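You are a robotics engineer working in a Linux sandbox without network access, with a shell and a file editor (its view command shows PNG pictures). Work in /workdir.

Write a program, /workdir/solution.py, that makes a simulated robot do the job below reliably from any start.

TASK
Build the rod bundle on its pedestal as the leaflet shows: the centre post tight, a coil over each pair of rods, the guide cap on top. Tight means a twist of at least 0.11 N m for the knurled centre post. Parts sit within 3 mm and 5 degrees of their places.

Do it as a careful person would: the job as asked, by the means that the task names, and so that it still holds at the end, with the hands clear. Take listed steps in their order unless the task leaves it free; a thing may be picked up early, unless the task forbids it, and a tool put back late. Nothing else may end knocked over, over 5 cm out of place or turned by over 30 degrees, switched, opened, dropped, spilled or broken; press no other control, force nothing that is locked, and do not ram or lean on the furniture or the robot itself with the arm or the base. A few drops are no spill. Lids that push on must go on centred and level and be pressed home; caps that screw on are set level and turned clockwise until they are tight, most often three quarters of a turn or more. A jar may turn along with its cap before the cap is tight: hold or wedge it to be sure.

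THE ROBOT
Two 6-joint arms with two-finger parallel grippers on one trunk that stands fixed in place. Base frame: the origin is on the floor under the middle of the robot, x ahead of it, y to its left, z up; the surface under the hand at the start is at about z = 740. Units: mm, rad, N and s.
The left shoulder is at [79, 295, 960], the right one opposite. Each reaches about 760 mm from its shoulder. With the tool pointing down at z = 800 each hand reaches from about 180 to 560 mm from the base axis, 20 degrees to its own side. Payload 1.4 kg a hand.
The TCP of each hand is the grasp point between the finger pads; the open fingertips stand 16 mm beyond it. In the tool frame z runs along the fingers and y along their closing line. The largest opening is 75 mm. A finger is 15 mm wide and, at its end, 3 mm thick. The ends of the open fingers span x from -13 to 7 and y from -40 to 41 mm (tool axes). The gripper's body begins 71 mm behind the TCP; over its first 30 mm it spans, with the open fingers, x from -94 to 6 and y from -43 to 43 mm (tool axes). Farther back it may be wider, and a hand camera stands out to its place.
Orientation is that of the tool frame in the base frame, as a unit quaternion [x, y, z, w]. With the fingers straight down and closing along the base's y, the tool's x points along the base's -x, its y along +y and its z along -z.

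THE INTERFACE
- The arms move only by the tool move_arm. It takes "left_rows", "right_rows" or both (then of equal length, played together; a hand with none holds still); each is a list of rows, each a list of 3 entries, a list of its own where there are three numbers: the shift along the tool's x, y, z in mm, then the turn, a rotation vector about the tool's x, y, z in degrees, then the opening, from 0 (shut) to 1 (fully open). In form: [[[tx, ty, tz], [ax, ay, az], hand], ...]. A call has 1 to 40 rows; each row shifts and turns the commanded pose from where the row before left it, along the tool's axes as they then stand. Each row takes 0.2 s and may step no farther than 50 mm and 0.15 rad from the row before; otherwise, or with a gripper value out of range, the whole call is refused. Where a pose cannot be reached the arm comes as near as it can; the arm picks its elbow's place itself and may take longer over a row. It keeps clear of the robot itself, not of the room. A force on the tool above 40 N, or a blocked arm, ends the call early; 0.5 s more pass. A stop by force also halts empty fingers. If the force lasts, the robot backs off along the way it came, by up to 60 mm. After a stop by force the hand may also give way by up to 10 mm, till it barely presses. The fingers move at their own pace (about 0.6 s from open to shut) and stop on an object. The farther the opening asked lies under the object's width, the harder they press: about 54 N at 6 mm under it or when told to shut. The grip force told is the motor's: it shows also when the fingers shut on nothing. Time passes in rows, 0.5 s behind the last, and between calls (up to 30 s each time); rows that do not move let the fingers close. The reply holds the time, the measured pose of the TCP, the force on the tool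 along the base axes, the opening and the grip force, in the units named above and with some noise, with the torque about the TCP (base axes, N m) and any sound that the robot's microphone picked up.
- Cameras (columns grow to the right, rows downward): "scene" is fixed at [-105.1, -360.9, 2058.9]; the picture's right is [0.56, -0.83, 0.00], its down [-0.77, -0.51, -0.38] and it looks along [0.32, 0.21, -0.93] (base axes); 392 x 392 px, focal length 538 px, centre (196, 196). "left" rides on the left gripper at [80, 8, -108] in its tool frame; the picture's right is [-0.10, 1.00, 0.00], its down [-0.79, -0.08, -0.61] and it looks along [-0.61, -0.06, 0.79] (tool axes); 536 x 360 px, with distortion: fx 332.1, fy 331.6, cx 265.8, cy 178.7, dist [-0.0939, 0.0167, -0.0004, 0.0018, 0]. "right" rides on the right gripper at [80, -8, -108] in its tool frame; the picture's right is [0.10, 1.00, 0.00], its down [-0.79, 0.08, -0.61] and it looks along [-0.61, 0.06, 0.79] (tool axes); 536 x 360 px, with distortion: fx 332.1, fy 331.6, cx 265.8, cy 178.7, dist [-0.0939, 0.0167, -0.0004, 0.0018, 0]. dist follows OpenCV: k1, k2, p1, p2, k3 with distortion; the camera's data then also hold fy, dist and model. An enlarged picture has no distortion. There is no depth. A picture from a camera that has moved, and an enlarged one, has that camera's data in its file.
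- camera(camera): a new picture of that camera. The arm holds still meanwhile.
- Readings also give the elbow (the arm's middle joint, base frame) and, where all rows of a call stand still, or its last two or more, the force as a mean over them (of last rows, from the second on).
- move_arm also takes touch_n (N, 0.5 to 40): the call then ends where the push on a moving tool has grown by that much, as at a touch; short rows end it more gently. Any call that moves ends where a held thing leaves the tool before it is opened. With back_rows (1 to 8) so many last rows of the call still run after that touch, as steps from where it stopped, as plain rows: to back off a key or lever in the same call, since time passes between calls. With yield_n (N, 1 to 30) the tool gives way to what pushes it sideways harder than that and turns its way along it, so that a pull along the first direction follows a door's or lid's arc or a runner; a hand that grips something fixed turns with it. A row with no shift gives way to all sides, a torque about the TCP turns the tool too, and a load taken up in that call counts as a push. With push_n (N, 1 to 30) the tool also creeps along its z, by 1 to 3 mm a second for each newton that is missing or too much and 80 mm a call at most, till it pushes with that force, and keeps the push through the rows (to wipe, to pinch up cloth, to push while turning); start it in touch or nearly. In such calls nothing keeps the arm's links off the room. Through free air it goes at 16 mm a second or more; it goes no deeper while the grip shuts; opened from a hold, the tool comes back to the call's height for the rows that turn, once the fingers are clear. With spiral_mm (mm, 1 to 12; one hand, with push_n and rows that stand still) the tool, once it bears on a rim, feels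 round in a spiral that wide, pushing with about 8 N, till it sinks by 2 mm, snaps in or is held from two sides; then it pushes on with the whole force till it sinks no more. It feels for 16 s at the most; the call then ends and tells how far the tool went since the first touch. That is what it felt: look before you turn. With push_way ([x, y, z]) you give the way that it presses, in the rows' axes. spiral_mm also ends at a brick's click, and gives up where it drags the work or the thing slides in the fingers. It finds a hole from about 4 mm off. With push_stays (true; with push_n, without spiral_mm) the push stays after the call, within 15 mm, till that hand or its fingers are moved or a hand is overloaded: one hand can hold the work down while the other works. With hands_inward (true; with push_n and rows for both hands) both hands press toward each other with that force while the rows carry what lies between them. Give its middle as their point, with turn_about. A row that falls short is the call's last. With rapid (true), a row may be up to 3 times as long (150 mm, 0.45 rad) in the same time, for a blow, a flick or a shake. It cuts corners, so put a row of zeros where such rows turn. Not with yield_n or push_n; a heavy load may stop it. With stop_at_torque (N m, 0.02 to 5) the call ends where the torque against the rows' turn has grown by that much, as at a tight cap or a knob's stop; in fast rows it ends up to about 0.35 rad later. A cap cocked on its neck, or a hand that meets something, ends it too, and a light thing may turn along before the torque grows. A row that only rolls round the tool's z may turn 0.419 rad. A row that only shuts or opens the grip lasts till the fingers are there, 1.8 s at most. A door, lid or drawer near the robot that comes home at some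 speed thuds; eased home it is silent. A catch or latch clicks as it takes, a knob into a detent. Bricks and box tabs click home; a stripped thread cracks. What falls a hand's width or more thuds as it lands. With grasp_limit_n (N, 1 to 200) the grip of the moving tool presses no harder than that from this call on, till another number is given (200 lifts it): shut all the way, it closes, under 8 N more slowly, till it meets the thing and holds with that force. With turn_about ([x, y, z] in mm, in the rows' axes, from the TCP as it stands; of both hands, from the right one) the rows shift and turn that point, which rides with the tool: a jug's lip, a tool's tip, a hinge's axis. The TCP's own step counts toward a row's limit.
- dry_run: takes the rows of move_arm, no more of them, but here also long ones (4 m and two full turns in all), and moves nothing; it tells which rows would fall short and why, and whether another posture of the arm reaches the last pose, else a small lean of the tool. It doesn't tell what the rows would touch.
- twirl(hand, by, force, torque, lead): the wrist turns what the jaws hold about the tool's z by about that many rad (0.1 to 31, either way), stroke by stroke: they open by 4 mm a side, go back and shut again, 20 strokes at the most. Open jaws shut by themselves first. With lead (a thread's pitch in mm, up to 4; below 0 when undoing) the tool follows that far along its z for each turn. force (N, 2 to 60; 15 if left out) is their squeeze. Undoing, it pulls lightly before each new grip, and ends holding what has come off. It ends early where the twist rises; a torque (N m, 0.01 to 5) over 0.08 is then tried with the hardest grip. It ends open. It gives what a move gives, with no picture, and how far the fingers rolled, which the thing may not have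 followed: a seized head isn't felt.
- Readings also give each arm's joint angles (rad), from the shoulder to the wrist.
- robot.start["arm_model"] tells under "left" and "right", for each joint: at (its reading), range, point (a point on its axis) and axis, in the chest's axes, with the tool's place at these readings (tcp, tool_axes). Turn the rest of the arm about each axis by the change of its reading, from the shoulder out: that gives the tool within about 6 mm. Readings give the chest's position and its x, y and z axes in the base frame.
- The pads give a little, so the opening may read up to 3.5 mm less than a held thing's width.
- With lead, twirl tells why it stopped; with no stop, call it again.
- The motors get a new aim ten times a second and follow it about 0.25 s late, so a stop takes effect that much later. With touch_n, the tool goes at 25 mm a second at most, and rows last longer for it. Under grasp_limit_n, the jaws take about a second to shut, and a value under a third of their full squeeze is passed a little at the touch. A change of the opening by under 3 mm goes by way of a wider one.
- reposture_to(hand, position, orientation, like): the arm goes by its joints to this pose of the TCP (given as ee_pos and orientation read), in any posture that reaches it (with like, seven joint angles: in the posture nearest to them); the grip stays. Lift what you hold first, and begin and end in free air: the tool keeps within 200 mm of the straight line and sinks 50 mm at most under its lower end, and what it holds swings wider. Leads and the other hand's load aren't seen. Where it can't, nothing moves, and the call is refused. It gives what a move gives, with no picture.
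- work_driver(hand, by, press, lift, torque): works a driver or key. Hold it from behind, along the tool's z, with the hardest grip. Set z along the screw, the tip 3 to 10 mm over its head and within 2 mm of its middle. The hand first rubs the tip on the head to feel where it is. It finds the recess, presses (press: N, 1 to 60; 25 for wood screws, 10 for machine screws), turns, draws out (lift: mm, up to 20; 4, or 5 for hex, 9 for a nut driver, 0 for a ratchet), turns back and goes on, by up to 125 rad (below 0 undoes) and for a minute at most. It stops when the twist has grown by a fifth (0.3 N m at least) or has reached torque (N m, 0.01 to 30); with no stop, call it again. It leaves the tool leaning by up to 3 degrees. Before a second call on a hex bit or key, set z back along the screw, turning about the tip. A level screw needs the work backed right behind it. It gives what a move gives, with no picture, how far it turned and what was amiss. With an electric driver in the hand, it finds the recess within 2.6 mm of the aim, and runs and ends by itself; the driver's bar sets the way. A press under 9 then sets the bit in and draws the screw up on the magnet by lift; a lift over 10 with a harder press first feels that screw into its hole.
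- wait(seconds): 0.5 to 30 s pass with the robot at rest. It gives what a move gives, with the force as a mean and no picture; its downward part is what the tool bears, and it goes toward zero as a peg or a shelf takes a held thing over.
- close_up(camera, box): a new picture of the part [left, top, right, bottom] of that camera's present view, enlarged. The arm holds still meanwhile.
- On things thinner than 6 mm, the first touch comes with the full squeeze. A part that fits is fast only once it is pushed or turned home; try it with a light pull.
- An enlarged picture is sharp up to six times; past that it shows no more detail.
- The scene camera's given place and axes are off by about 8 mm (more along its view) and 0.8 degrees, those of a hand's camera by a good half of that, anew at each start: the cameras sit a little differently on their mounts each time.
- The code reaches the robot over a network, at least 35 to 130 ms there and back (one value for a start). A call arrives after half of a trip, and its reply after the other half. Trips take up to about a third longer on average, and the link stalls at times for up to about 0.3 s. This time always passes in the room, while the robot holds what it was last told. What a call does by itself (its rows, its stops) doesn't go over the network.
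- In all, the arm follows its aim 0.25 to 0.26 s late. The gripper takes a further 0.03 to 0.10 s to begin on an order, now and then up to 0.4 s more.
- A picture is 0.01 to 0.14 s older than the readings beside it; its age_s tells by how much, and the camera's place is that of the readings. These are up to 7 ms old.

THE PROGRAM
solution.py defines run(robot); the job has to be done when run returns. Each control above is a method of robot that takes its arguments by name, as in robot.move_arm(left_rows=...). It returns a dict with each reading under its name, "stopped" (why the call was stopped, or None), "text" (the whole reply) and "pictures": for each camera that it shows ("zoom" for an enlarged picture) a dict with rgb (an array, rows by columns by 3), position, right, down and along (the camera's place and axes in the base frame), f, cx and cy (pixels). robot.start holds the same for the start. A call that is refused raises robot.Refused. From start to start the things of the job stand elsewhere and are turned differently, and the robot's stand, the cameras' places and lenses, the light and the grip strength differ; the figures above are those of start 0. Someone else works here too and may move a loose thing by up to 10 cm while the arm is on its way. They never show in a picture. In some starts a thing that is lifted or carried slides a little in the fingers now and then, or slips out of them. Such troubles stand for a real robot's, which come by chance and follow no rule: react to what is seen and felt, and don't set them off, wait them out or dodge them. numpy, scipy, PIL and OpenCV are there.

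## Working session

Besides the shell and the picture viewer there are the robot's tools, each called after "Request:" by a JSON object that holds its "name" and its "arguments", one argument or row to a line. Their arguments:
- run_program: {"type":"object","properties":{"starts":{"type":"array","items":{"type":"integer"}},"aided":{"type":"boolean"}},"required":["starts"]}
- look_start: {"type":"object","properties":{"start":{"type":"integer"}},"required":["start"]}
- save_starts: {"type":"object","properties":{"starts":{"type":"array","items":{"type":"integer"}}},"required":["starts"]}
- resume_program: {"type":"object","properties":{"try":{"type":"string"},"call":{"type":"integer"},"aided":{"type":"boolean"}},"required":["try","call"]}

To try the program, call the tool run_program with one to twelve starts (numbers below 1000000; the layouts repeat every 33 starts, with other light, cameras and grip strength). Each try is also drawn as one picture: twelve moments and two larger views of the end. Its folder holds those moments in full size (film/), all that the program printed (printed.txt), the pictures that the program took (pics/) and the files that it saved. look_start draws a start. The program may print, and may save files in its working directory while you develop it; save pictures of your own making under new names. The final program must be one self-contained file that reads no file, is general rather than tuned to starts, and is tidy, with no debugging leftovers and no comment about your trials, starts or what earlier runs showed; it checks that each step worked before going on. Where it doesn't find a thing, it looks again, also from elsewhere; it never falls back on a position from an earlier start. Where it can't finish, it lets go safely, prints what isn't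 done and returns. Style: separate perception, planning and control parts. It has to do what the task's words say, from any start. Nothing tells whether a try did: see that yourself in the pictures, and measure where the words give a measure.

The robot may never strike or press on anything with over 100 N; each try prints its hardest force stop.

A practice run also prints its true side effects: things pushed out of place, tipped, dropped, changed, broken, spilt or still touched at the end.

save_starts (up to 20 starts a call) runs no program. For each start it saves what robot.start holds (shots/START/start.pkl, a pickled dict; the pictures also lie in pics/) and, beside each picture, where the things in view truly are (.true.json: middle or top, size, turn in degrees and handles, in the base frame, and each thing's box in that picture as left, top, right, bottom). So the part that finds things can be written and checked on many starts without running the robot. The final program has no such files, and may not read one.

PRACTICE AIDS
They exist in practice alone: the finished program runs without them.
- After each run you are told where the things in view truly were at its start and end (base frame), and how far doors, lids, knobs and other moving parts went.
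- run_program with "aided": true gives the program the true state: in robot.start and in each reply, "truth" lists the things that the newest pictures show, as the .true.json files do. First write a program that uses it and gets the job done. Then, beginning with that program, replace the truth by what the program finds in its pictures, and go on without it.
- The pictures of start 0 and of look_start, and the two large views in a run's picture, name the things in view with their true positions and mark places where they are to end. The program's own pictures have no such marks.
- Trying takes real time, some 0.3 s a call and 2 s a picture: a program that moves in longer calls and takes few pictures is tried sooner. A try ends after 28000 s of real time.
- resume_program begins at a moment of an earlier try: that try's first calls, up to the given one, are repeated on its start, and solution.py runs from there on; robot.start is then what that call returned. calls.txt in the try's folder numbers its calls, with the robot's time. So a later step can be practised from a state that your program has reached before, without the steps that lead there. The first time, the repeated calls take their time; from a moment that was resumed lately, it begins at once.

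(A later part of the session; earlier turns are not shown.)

```bash
cd /workdir; grep -v " see: " runs/027_start51/printed.txt | cut -c1-330 | head -32; echo ======; grep -v " see: " runs/027_start58/printed.txt | cut -c1-200 | sed -n '/tighten/,$p' | head -170
```

```text
[12 16s] fingers: 0.98 [-9.5  0.3  3.1]
[24 32s] fingers: 0.88 [ 3.2 -3.5 -2.7]
[38 54s] calibrated: right 11 pedestal [430.8 -16.  756. ] tilt 0.0 sc 0.97/0
[53 79s] calibrated: left 18 pedestal [429.7 -15.4 756. ] tilt 0.0 sc 1.00/0
checkpoint 53
[53 79s] stock: pedestal [429.7 -15.4 756. ] tilt 0.0 sc 1.00/0
[53 79s] stock: leaflet [668.7 -39.4 873.4] tilt 0.0 sc 0.00/0
[53 79s] stock: rack [446.  195.4 756. ] tilt 0.2 sc 0.95/91
[53 79s] stock: collar [ 549.6 -683.   777.1] tilt 18.9 sc 0.84/27
[53 79s] stock: post [302.5 -21.1 774. ] tilt 0.3 sc 0.95/104
[53 79s] stock: cap [ 278.4 -235.5  761.3] tilt 0.2 sc 0.88/222
[53 79s] stock: coil [470.2 318.9 751.1] tilt 96.1 sc 1.00/76
[53 79s] stock: coil [526.9  87.5 754.1] tilt 87.2 sc 0.59/45
[53 79s] stock: coil [380.9 453.4 760.1] tilt 0.4 sc 0.88/67
[53 79s] stock: coil [684.1 240.4 754.8] tilt 82.0 sc 0.99/75
   [55] move_arm {} STOP: stopped in row 10 (right hand): the arm was blocked; the commanded pose is now the measured one | right joints allow a turn about the tool's z of: [0.524, -1.222] / the right forearm leant on something, up to 26 N / head pan, tilt: [0.154, 1.115] / stops so far: 1 / stopped in row 10 (right hand): the a
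Setback: stopped in row 10 (right hand): the arm was blocked; the commanded pose is now the measured one
[57 89s] inspect: collar [ 543.1 -686.1  776.3] tilt 18.5 sc 0.04/11
[57 89s] inspect: collar [ 562.2 -726.8  782.8] tilt 16.6 sc 0.10/28
[57 89s] inspect: collar [ 552.  -728.1  790.4] tilt 91.7 sc 0.20/27
[59 93s] inspect1: collar [ 526.1 -722.4  790.8] tilt 138.1 sc 0.05/8
[59 93s] inspect2: collar [ 526.1 -722.4  790.8] tilt 138.1 sc 0.05/8
Setback: the collar isn't where it was
[61 99s] search: 
   [62] move_arm {} STOP: stopped in row 19 (right hand): the arm was blocked (forearm on something outside); the commanded pose is now the measured one | right joints allow a turn about the tool's z of: [2.967, -1.222] / the right forearm leant on something, up to 30 N / head pan, tilt: [0.154, 1.115] / stops so far: 2 / stoppe
Setback: stopped in row 19 (right hand): the arm was blocked (forearm on something outside); the commanded pose is now the measured one
   [63] move_arm {} STOP: stopped in row 4 (right hand): the arm was blocked (forearm on something outside); the commanded pose is now the measured one | right joints allow a turn about the tool's z of: [2.793, -1.396] / the right forearm leant on something, up to 26 N / head pan, tilt: [0.154, 1.115] / stops so far: 3 / stopped
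Setback: stopped in row 4 (right hand): the arm was blocked (forearm on something outside); the commanded pose is now the measured one
   [64] move_arm {} STOP: stopped in row 2 (right hand): the arm was blocked; the commanded pose is now the measured one | right joints allow a turn about the tool's z of: [2.793, -1.222] / the right forearm leant on something, up to 11 N / head pan, tilt: [0.154, 1.115] / stops so far: 4 / stopped in row 2 (right hand): the arm
Setback: stopped in row 2 (right hand): the arm was blocked; the commanded pose is now the measured one
   [65] move_arm {} STOP: stopped in row 3 (right hand): the arm was blocked (forearm on something outside); the commanded pose is now the measured one | right joints allow a turn about the tool's z of: [2.793, -1.222] / the right forearm leant on something, up to 34 N / head pan, tilt: [0.154, 1.115] / stops so far: 5 / stopped
Setback: stopped in row 3 (right hand): the arm was blocked (forearm on something outside); the commanded pose is now the measured one
======
[177 305s] tighten: [ 0. 11. 17. 14. 19. 22. 25. 52.]
[181 309s] confirm: post [538.2 -60.3 857.8] tilt 0.7 sc 0.88/98 [ 0.  -0.6 -0.2 -0.8  0.  -0. ] 0.54 True
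[183 314s] confirm: collar [538.5 -59.9 805.5] tilt 0.6 sc 0.88/178 [ 0.1 -0.1  0.   0.4 -0.4 -0.9] 0.22 True
checkpoint 183
[185 320s] inspect: rack [557.1 148.3 748.7] tilt 0.2 sc 0.80/60
[185 320s] inspect: rack [557.1 148.3 748.7] tilt 0.2 sc 0.80/60
[185 320s] grasp: right cost 9.6 w 7/23 pitch 40 h 64 rod [542.3  89.  801.6] tilt 0.0 sc 0.00/0
[187 324s] above: rod [540.2  93.3 800.9] tilt 1.4 sc 0.71/68 [-2.1  5.8 -0.6  1.4 -0.  -0. ]
[191 329s] closed: 0.67 6.30 [ 0.7 -0.6  0.2  0.2 -0.1  0.1]
[193 332s] place: rod [566.9 -70.  786.2] 8 5.66
[195 338s] held: rod [565.  -68.9 892.3] tilt 7.0 sc 0.96/45 [-0.8  0.7 -0.9 -0.3 -5.9  2.2]
[196 339s] place: rod [566.9 -70.  786.2] 8 4.95
[198 340s] held: rod [566.1 -72.6 892.7] tilt 2.5 sc 0.98/46 [ 0.1  0.1  0.1  0.  -1.3 -0.1]
[199 343s] peck: [-1.5 -1.1 -8.6] [1.7 0.4 2.6]
[200 344s] sink: [ 3.7  1.1 11.6] 8.00 [1.8 0.9 4.6]
[204 348s] confirm: rod [566.2 -70.6 846.1] tilt 1.0 sc 0.28/22 [ 0.1 -0.  -0.   0.2 -0.4 -0. ] 0.22 True
[207 352s] confirm: rod [566.1 -69.8 846.3] tilt 0.6 sc 0.40/34 [-0.2  0.   0.1 -0.5 -0.2 -0. ] 0.22 True
[209 356s] confirm: rod [565.7 -71.  846.1] tilt 1.4 sc 0.21/15 [-0.1 -0.  -0.1  0.6 -0.7  0. ] 0.22 True
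[211 359s] confirm: rod [566.8 -70.  846.1] tilt 0.2 sc 0.34/25 [-0.   0.2 -0.  -0.2  0.3 -0. ] 0.22 True
[213 361s] confirm: rod [566.3 -70.1 846.2] tilt 0.5 sc 0.17/13 [-0.1  0.1  0.1 -0.1 -0.1 -0. ] 0.22 True
[216 369s] confirm: rod [565.9 -70.8 846.1] tilt 1.2 sc 0.14/10 [-0.  -0.   0.   0.4 -0.5 -0. ] 0.22 True
Setback: the rod isn't in its place
[219 376s] search: 
[221 378s] search: 
[223 380s] search: 
[225 383s] search: 
[227 385s] search: 
[229 389s] search: 
[231 391s] search: 
[233 394s] search: 
[236 399s] search: 
[239 408s] inspect: rack [565.4 146.7 751.4] tilt 1.4 sc 0.70/58
[239 408s] inspect: rack [555.1 149.  756.5] tilt 0.1 sc 1.00/83
[239 408s] grasp: right cost 12.5 w 7/31 pitch 50 h 64 rod [531.9 166.6 809.5] tilt 0.0 sc 0.00/0
[241 414s] above: rod [528.3 170.8 808.8] tilt 2.6 sc 0.97/83 [-2.5  6.8 -0.7  2.4 -1.1  0. ]
[246 421s] closed: 4.52 6.80 [-0.7  6.1  0.1 -1.5  0.3  0.7]
[248 423s] place: rod [566.9 -70.  786.2] 8 9.51
[251 430s] held: rod [570.3 -66.4 910.7] tilt 3.1 sc 0.88/45 [ 1.9  0.8 -0.1 -0.   1.   0.4]
[252 433s] peck: [-0.1 -0.4  0.2] [5.3 0.1 6.2]
[253 433s] held: rod [565.6 -71.4 864.6] tilt 0.3 sc 0.96/49 [ 0.6  0.1  0.   0.   0.5 -0.2]
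[253 433s] miss: [-0.4 -1.3  0. ] 0.14
[254 436s] peck: [0.4 0.1 0.1] [ 2.4 -0.1  5.7]
[255 436s] held: rod [565.2 -69.9 863.5] tilt 0.9 sc 1.00/38 [ 0.  0. -0.  0. -0. -0.]
[255 436s] miss: [-0.5 -2.6  0. ] 0.23
[256 438s] peck: [ 1.1  0.1 -1.4] [ 1.  -1.5  5. ]
[257 438s] held: rod [565.6 -69.4 862. ] tilt 0.9 sc 1.00/38 [ 0.1 -0.  -0.  -0.  -0.2  0.1]
[257 438s] miss: [-0.8 -4.6  0. ] 0.57
[258 440s] peck: [ 1.   1.  -3.3] [-0.4 -0.9  5.4]
[259 441s] more: [ 1.2  1.1 -4.3] [-0.5 -1.8  6.6]
[260 441s] held: rod [566.1 -68.3 859. ] tilt 1.0 sc 1.00/36 [ 0.  -0.  -0.  -0.  -0.   0.1]
[260 441s] miss: [-1.3 -8.1  0. ] 0.37
[261 444s] peck: [ 2.3  4.9 -8. ] [ 4.8 -1.1  5.1]
[262 445s] sink: [ 3.1  6.6 11.5] 8.00 [ 3.6 -2.9  4.7]
[266 448s] confirm: rod [566.7 -71.6 845.8] tilt 1.5 sc 0.93/69 [ 0.4 -0.1 -0.3  1.1 -0.1 -0. ] 0.22 False
checkpoint 266
[268 455s] grasp: left cost 15.1 w 7/31 pitch 50 h 64 rod [529.5 204.5 809.6] tilt 0.0 sc 0.96/74
[270 460s] above: rod [529.8 202.2 809. ] tilt 0.5 sc 0.70/35 [-0.1 -2.2 -0.6  0.1  0.4  0. ]
[275 466s] closed: 1.10 5.70 [-1.2 -6.7 -0.4  1.   0.1  0.1]
[277 469s] place: rod [548.  -88.3 785.9] 8 11.80
[280 478s] held: rod [550.2 -81.6 888.4] tilt 1.4 sc 0.85/45 [ 1.9 -0.2  0.1 -0.   2.1 -0.1]
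[281 481s] peck: [-0.9 -6.3 -1.3] [1.2 0.5 4.1]
[282 481s] held: rod [546.7 -94.9 864. ] tilt 0.6 sc 0.95/36 [ 0.  -0.1 -0.1 -0.  -0.   0.1]
[282 481s] miss: [-3.3 -5.2  0. ] 0.67
[283 483s] peck: [ 3.8  0.  -6. ] [ 4.5 -5.1  1.8]
[284 484s] sink: [ 4.2 -0.5 12.6] 8.00 [-0.6  0.2  1.3]
[288 488s] confirm: rod [546.9 -90.  846.1] tilt 1.4 sc 0.89/66 [-0.1 -0.7  0.2  0.6 -0.6 -0. ] 0.22 False
checkpoint 288
[288 488s] grasp: left cost 12.3 w 7/31 pitch 50 h 64 rod [529.5 204.5 809.6] tilt 0.0 sc 0.00/0
[291 495s] above: rod [533.6 208.6 807.7] tilt 2.8 sc 0.30/25 [ 1.2  3.7 -1.8 -0.3  2.8  0. ]
Setback: the rod isn't where it was
[293 499s] search: 
[295 504s] search: 
[298 512s] inspect: rack [495.1 140.4 756.8] tilt 0.2 sc 1.00/84
[298 512s] grasp: right cost 12.8 w 7/31 pitch 30 h 82 rod [473.3 121.3 809.7] tilt 0.0 sc 0.00/0
[300 516s] above: rod [471.  121.4 808.7] tilt 0.8 sc 0.94/72 [-2.   1.  -0.9  0.8 -0.3  0. ]
[305 522s] closed: 1.30 6.60 [-1.1 -1.  -0.6  0.2 -0.1  0.1]
[307 525s] place: rod [567.2 -50.4 786.3] 8 10.19
[309 530s] held: rod [567.4 -51.7 892.7] tilt 2.3 sc 0.97/36 [-1.4  0.3 -0.5 -0.1 -1.6  0.4]
[310 532s] peck: [ 0.3 -0.9 -7. ] [-8.  -4.9 -2.5]
[311 534s] sink: [ 0.9 -0.6  9.8] 8.00 [3.4 1.6 0.4]
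[315 538s] confirm: rod [566.  -51.1 846.2] tilt 1.3 sc 0.81/46 [-0.  -0.1 -0.1  0.1 -0.8  0. ] 0.22 False
checkpoint 315
[315 538s] grasp: right cost 10.4 w 7/31 pitch 40 h 64 rod [517.5  83.6 809.8] tilt 0.0 sc 0.00/0
[317 545s] above: rod [515.1  83.6 808.5] tilt 0.2 sc 0.91/78 [-2.5  0.2 -1.4  0.1  0.  -0. ]
[320 549s] closed: 1.59 6.60 [ 0.7  0.2  2.7 -0.1  0.1 -0. ]
[322 551s] place: rod [528.4 -87.9 785.8] 8 10.40
[324 558s] held: rod [530.1 -87.3 894.2] tilt 4.7 sc 1.00/47 [-1.5  0.1 -0.1 -0.2 -3.5  1. ]
[325 560s] peck: [ 1.2  0.3 -8.2] [-0.1  0.6  0.7]
[326 561s] sink: [ 2.2 -0.3  9.7] 8.00 [0.1 0.4 2.1]
[330 564s] confirm: rod [527.2 -89.  845.6] tilt 1.3 sc 0.81/68 [ 0.  -0.6 -0.1  0.  -0.8 -0. ] 0.22 True
checkpoint 330
[332 570s] grasp: left cost 8.4 w 7/31 pitch 40 h 64 rod [472.8 197.3 809.7] tilt 0.0 sc 0.00/0
[334 573s] above: rod [469.1 198.1 807.8] tilt 1.8 sc 0.91/83 [-2.3 -0.6 -1.9 -1.3 -1.2 -0. ]
[339 579s] closed: 1.79 6.60 [-1.2  1.1  0.1  0.  -0.  -0.1]
[341 581s] place: rod [548.9 -31.5 786.3] 8 5.97
[343 588s] held: rod [550.7 -29.8 891.8] tilt 1.0 sc 1.00/51 [-0.3 -0.  -0.3  0.1 -0.4 -0.5]
[344 591s] peck: [-0.1 -1.7 -8.4] [ 5.4 -3.2  1.1]
[345 592s] sink: [ 0.2 -2.4  8.9] 8.00 [ 3.6 -2.8  1.4]
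[349 595s] confirm: rod [547.9 -30.4 845.9] tilt 1.5 sc 0.83/77 [ 0.3  0.4 -0.4 -1.1 -1.   0. ] 0.22 True
checkpoint 349
[349 595s] grasp: left cost 8.5 w 7/31 pitch 40 h 64 rod [517.  159.6 809.8] tilt 0.0 sc 0.00/0
[352 602s] above: rod [514.2 159.4 807.6] tilt 1.0 sc 0.78/66 [-2.9 -1.2 -2.3 -1.   0.1 -0. ]
[355 606s] closed: 1.57 6.60 [-1.1  0.4  0.1 -0.  -0.3 -0.1]
[357 609s] place: rod [510.1 -69.  785.8] 8 5.84
[359 617s] held: rod [510.2 -71.1 896.1] tilt 2.4 sc 1.00/51 [-1.   0.  -0.4  0.  -1.5 -0.2]
[360 619s] peck: [-2.1 -2.7 -1.1] [ 4.  -2.8  6. ]
[361 619s] held: rod [508.9 -70.5 863.3] tilt 0.3 sc 0.86/32 [ 0.   0.  -0.1  0.  -0.  -0.1]
[361 619s] miss: [-2.1  0.7  0. ] 1.03
[362 622s] peck: [ 3.3 -2.2 -5.1] [ 2.5 -2.7  0.7]
[363 623s] sink: [ 3.7 -2.9 11.7] 8.00 [-5.   3.6  1.1]
[367 626s] confirm: rod [509.2 -68.3 845.6] tilt 1.2 sc 0.82/69 [ 0.2  0.3 -0.1 -0.9 -0.7  0. ] 0.22 True
checkpoint 367
[367 626s] grasp: left cost 11.1 w 7/31 pitch 40 h 64 rod [517.3 121.6 809.8] tilt 0.0 sc 0.00/0
[370 633s] above: rod [513.6 120.7 808.4] tilt 2.7 sc 0.91/75 [-0.8 -0.9 -1.4  0.  -2.7 -0. ]
[373 637s] closed: 0.67 6.30 [ 0.5  1.1 -0.4 -0.4  0.3  0. ]
[375 639s] place: rod [529.4 -31.2 786.2] 8 8.90
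[377 646s] held: rod [529.3 -35.1 896.3] tilt 1.2 sc 0.98/50 [ 0.2  0.  -0.2  0.  -0.1 -0.2]
[378 648s] peck: [ 0.6  2.5 -0.4] [ 2.2 -3.5  6.9]
[379 648s] held: rod [530.8 -28.6 863.7] tilt 0.1 sc 0.95/35 [ 0.1  0.1  0.2  0.  -0.1 -0.2]
[379 648s] miss: [1.1 3.2 0. ] 0.33
[380 650s] peck: [  2.6  -0.2 -10.7] [ 5.  -3.8  2.4]
[381 652s] sink: [3.3 0.  6.6] 8.00 [ 6.7 -5.   2.6]
[385 655s] confirm: rod [527.7 -31.2 845.7] tilt 1.5 sc 0.88/75 [-0.1  0.1 -0.5 -0.3 -1.1  0. ] 0.22 True
checkpoint 385
[388 661s] inspect: rod [672.9 107.7 746.2] tilt 83.0 sc 0.65/69
[390 664s] inspect1: rod [673.  107.5 746.3] tilt 84.4 sc 0.63/84
[390 664s] inspect2: rod [673.  107.5 746.3] tilt 84.4 sc 0.63/84
[390 664s] push: left 30.42 [-0.3 -1.   0. ] 60.00 [ 0.5 -0.1 -0.8] [-0.5 -0.8 -0.3]
[398 678s] pushed: [-1.2 -2.7 -0.9] [-2.4  0.8  1. ]
Setback: the rod had to be pushed clear
[402 683s] search: 
[404 686s] search: 
[406 688s] inspect: rod [647.3  82.5 746.9] tilt 92.1 sc 0.59/64
[408 692s] inspect1: rod [650.6  80.4 743. ] tilt 89.4 sc 0.63/136
[408 692s] inspect2: rod [650.6  80.4 743. ] tilt 89.4 sc 0.63/136
[408 692s] push: left -8.45 [-0.7  0.7  0. ] 60.00 [ 0.5 -0.3 -0.8] [-0.2 -1.   0.3]
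[416 705s] pushed: [-2.  -0.  -1.3] [ 5.1 -1.2 -1.7]
Setback: the rod had to be pushed clear
[420 715s] search: 
[422 719s] search: 
[424 724s] inspect: rod [568.4 109.5 758.1] tilt 99.2 sc 0.63/17
[426 729s] inspect1: rod [610.3 122.4 738.6] tilt 85.6 sc 0.67/64
[426 729s] inspect2: rod [610.3 122.4 738.6] tilt 85.6 sc 0.67/64
[426 729s] push: left -3.93 [-0.3  1.   0. ] 60.00 [ 0.3 -0.4 -0.9] [-0.8 -0.6 -0. ]
[434 746s] pushed: [-2.   2.2 -3.2] [ 4.1 -1.3 -1.2]
Setback: the rod had to be pushed clear
[438 750s] search: 
[440 755s] search: 
[442 758s] inspect: rod [587.7 128.  742.6] tilt 89.5 sc 0.86/74
[442 758s] push: left -11.53 [0.3 1.  0. ] 60.00 [ 0.3 -0.  -1. ] [ 0.2  1.  -0. ]
[448 772s] pushed: [ 0.1  3.5 -1.2] [ 8.9 -3.3 -1.4]
Setback: the rod had to be pushed clear
[452 779s] search: 
[454 781s] search: 
[456 784s] search: 
[458 788s] inspect: rod [603.1 132.9 746.5] tilt 87.0 sc 0.80/82
[460 791s] inspect1: rod [603.1 132.9 745.7] tilt 87.1 sc 0.71/121
[460 791s] inspect2: rod [603.1 132.9 745.7] tilt 87.1 sc 0.71/121
[460 791s] push: left -6.89 [0.3 1.  0. ] 60.00 [ 0.5 -0.1 -0.9] [-0.2 -1.  -0. ]
[468 807s] pushed: [ 0.9 -1.   0. ] [-5.9  0.4  1.1]
Setback: the rod had to be pushed clear
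[472 815s] search: 
[474 820s] search: 
[476 823s] inspect: rod [626.  142.6 742.5] tilt 89.7 sc 0.81/74
[478 826s] inspect1: rod [626.3 141.6 741.6] tilt 89.5 sc 0.41/77
[478 826s] inspect2: rod [626.3 141.6 741.6] tilt 89.5 sc 0.41/77
Setback: the rod isn't where it was
[480 829s] search: 
[482 833s] search: 
[484 835s] search: 
```

View /workdir/runs/027_start51/film.png

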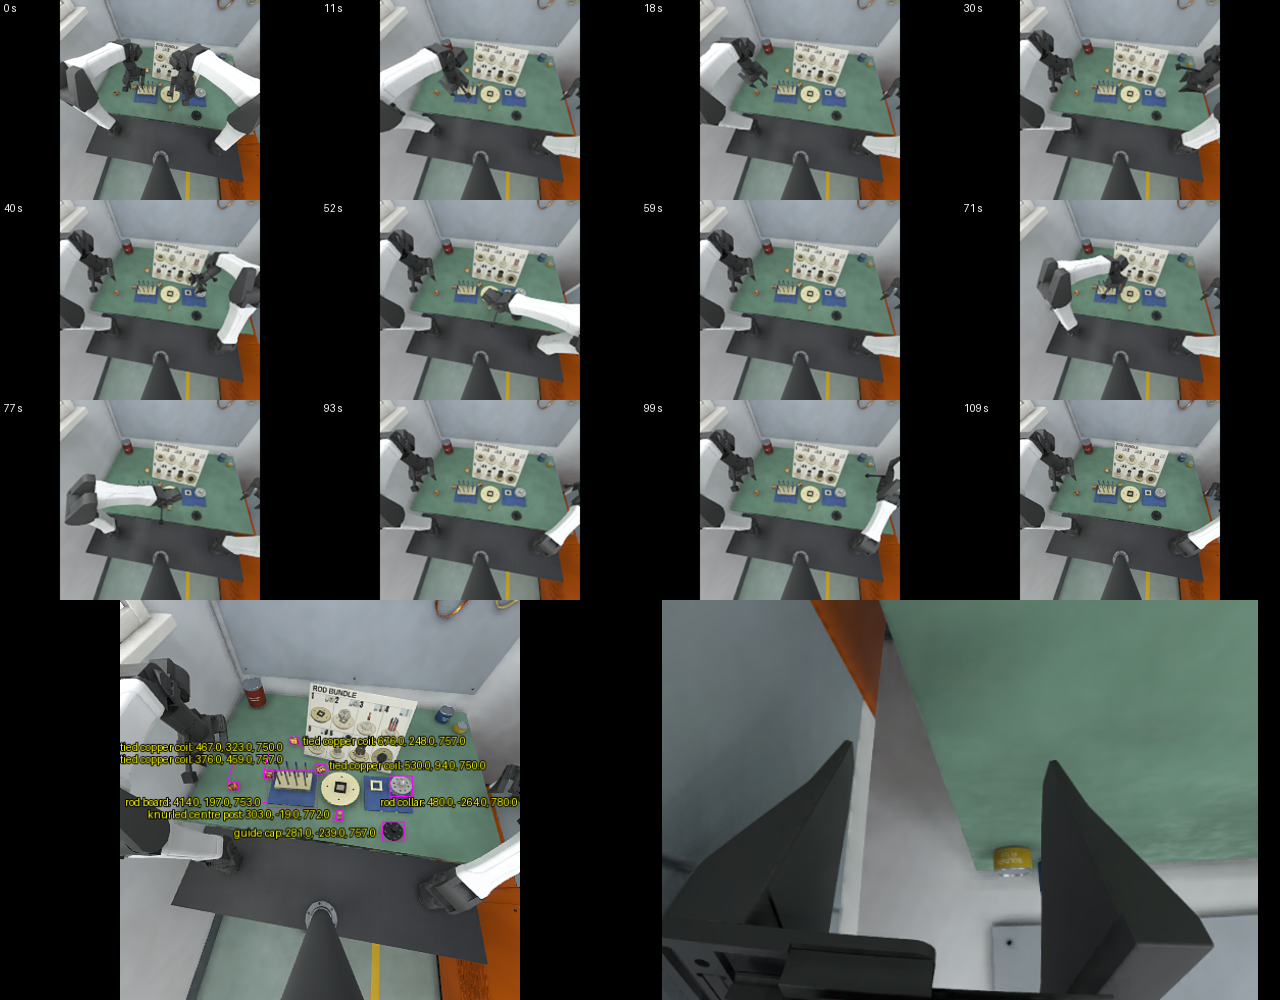

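```bash
cd /workdir && ls && wc -l src/*.py && cat build.sh && cat dev/hooks.py dev/m2.py
```

```text
build.sh
dev
mont.py
pics
runs
shots
solution.py
src
src_old1
src_old2
src_old3
src_old4
start0
tab.py
v
   105 src/a_geometry.py
   418 src/b_shapes.py
   128 src/c_robot.py
   164 src/d_vision.py
   337 src/e_finding.py
   575 src/f_planning.py
   187 src/g_control.py
   596 src/h_job.py
  2510 total
#!/bin/bash
# build.sh [dev main]
cd /workdir
if [ -z "$1" ]; then cat src/*.py > solution.py; else cat src/*.py dev/hooks.py "$@" > solution.py; fi
python -c "compile(open('solution.py').read(),'s','exec')"; wc -l solution.py

# ---------------- development only
import pickle, time, traceback, sys, io, zlib, base64
np.set_printoptions(precision=2,suppress=True,linewidth=200)
class Tap:
    def __init__(s,robot): s.robot=robot; s.Refused=robot.Refused; s.start=robot.start; s.n=0; s.log=[]; s.truth={}; s.t=0; s.see(robot.start)
    def see(s,r):
        s.t=r.get('t',s.t)
        if 'truth' in r: s.last_truth=r['truth']
    def __getattr__(s,name):
        if name.startswith('_') or name in('last_truth',): raise AttributeError(name)
        def call(**kw):
            s.n+=1; t=time.time(); r=getattr(s.robot,name)(**kw); s.see(r); SPENT[name]=SPENT.get(name,0)+round(time.time()-t,2)
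            r['real']=time.time()-t; s.log.append((name,kw,r))
            if r.get('stopped') or 'short' in r.get('text','') or (name!='close_up' and set(kw)-{'left_rows','right_rows'} and VERBOSE): print(f'   [{s.n}] {name}',{k:v for k,v in kw.items() if 'rows' not in k},'STOP:',r.get('stopped'),'|',' / '.join(l for l in r['text'].split('\n') if not l.startswith(('left_','right_','chest','t:')))[:400])
            return r
        return call
VERBOSE=False; SPENT={}
NOTES=[]
class _P(pickle.Pickler):
    def persistent_id(s,o):
        if isinstance(o,Tap): return 'robot'
        for n in('PEDESTAL','RACK','LEAFLET','COLLAR','POST','ROD','COIL','CAP'):
            if o is globals()[n]: return n
        if isinstance(o,type) and globals().get(o.__name__) is o and o.__module__==Job.__module__: return o.__name__
    def reducer_override(s,o):
        if not isinstance(o,type) and type(o).__module__==Job.__module__ and hasattr(o,'__dict__') and not callable(o):
            d=o.__dict__
            if isinstance(o,View): d=dict(d,image=d['image'].astype(np.float16))
            return (object.__new__,(type(o),),d)
        return NotImplemented
def dumps(o):
    f=io.BytesIO(); _P(f).dump(o); return f.getvalue()
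def loads(b,robot=None):
    class U(pickle.Unpickler):
        def persistent_load(s,p): return robot if p=='robot' else globals()[p]
    return U(io.BytesIO(b)).load()
def _fix(s,d):
    s.__dict__.update(d); s.image=s.image.astype(np.float32)
View.__setstate__=_fix
View.__copy__=lambda s:(lambda o:(o.__dict__.update(s.__dict__),o)[1])(object.__new__(View))
def save(name,o): open(name,'wb').write(dumps(o))
def note(tag,*a):
    out=[]
    for x in a:
        if isinstance(x,View): NOTES.append((tag,ROBOT.n,x,next((y for y in a if isinstance(y,Thing)),None),[y for y in a if isinstance(y,tuple)]))
        elif isinstance(x,tuple): pass
        elif isinstance(x,Thing): out.append(f'{x.shape.name} {x.middle.round(1)} tilt {x.tilt/DEG:.1f} sc {x.score:.2f}/{x.found}')
        elif isinstance(x,Grasp):
            z=x.frame[:3,2]; out.append(f'{x.arm.side} cost {x.cost:.1f} w {x.width:.0f}/{x.opening:.0f} pitch {np.arctan2(np.hypot(z[0],z[1]),-z[2])/DEG*(1 if x.frame[2,0]<=0 else -1):.0f} h {apply(x.frame,PAD)[2]:.0f}')
        elif isinstance(x,np.ndarray) and x.shape==(6,): out.append(str(np.r_[x[:3],x[3:]/DEG].round(1)))
        elif isinstance(x,np.ndarray): out.append(str(x.round(1)))
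        elif isinstance(x,float): out.append(f'{x:.2f}')
        else: out.append(str(x))
    print(f'[{ROBOT.n} {ROBOT.t:.0f}s] {tag}:',' '.join(out))
def finish(robot,t0):
    save('notes.pkl',NOTES); pickle.dump((robot.start,[(n,k,{a:b for a,b in r.items() if a!='pictures'}) for n,k,r in robot.log]),open('log.pkl','wb'))
    print('real',round(time.time()-t0),'sim',robot.t,'calls',robot.n,{k:round(v) for k,v in SPENT.items()})
def begin(robot,resume=None):
    global ROBOT
    ROBOT=robot=Tap(robot)
    if resume:
        robot.n,job=loads(open(resume,'rb').read(),robot)
        return robot,job
    return robot,Job(robot)
def checkpoint(job): save(f'job_{ROBOT.n}.pkl',(ROBOT.n,job)); print('checkpoint',ROBOT.n)
def rest(job,shapes=None):
    for shape in shapes or (COLLAR,POST,ROD,COIL,CAP):
        if shape not in job.seats: job.seats[shape]=plan_seats(job.scene,job.arms,shape)
        for seat in job.seats[shape]:
            if seat.part is None:
                job.persist(job.screw_on if shape is POST else job.fit,seat); checkpoint(job)
    job.persist(job.look_over)
    job.persist(job.leave)
    print('BUILT')
def run(robot):
    t0=time.time(); robot,job=begin(robot)
    try:
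        job.persist(job.prepare); checkpoint(job)
        for t in job.scene.things:
            if t.shape is not ROD: note('stock',t)
        rest(job)
    except Exception: traceback.print_exc(file=sys.stdout)
    finish(robot,t0)
```

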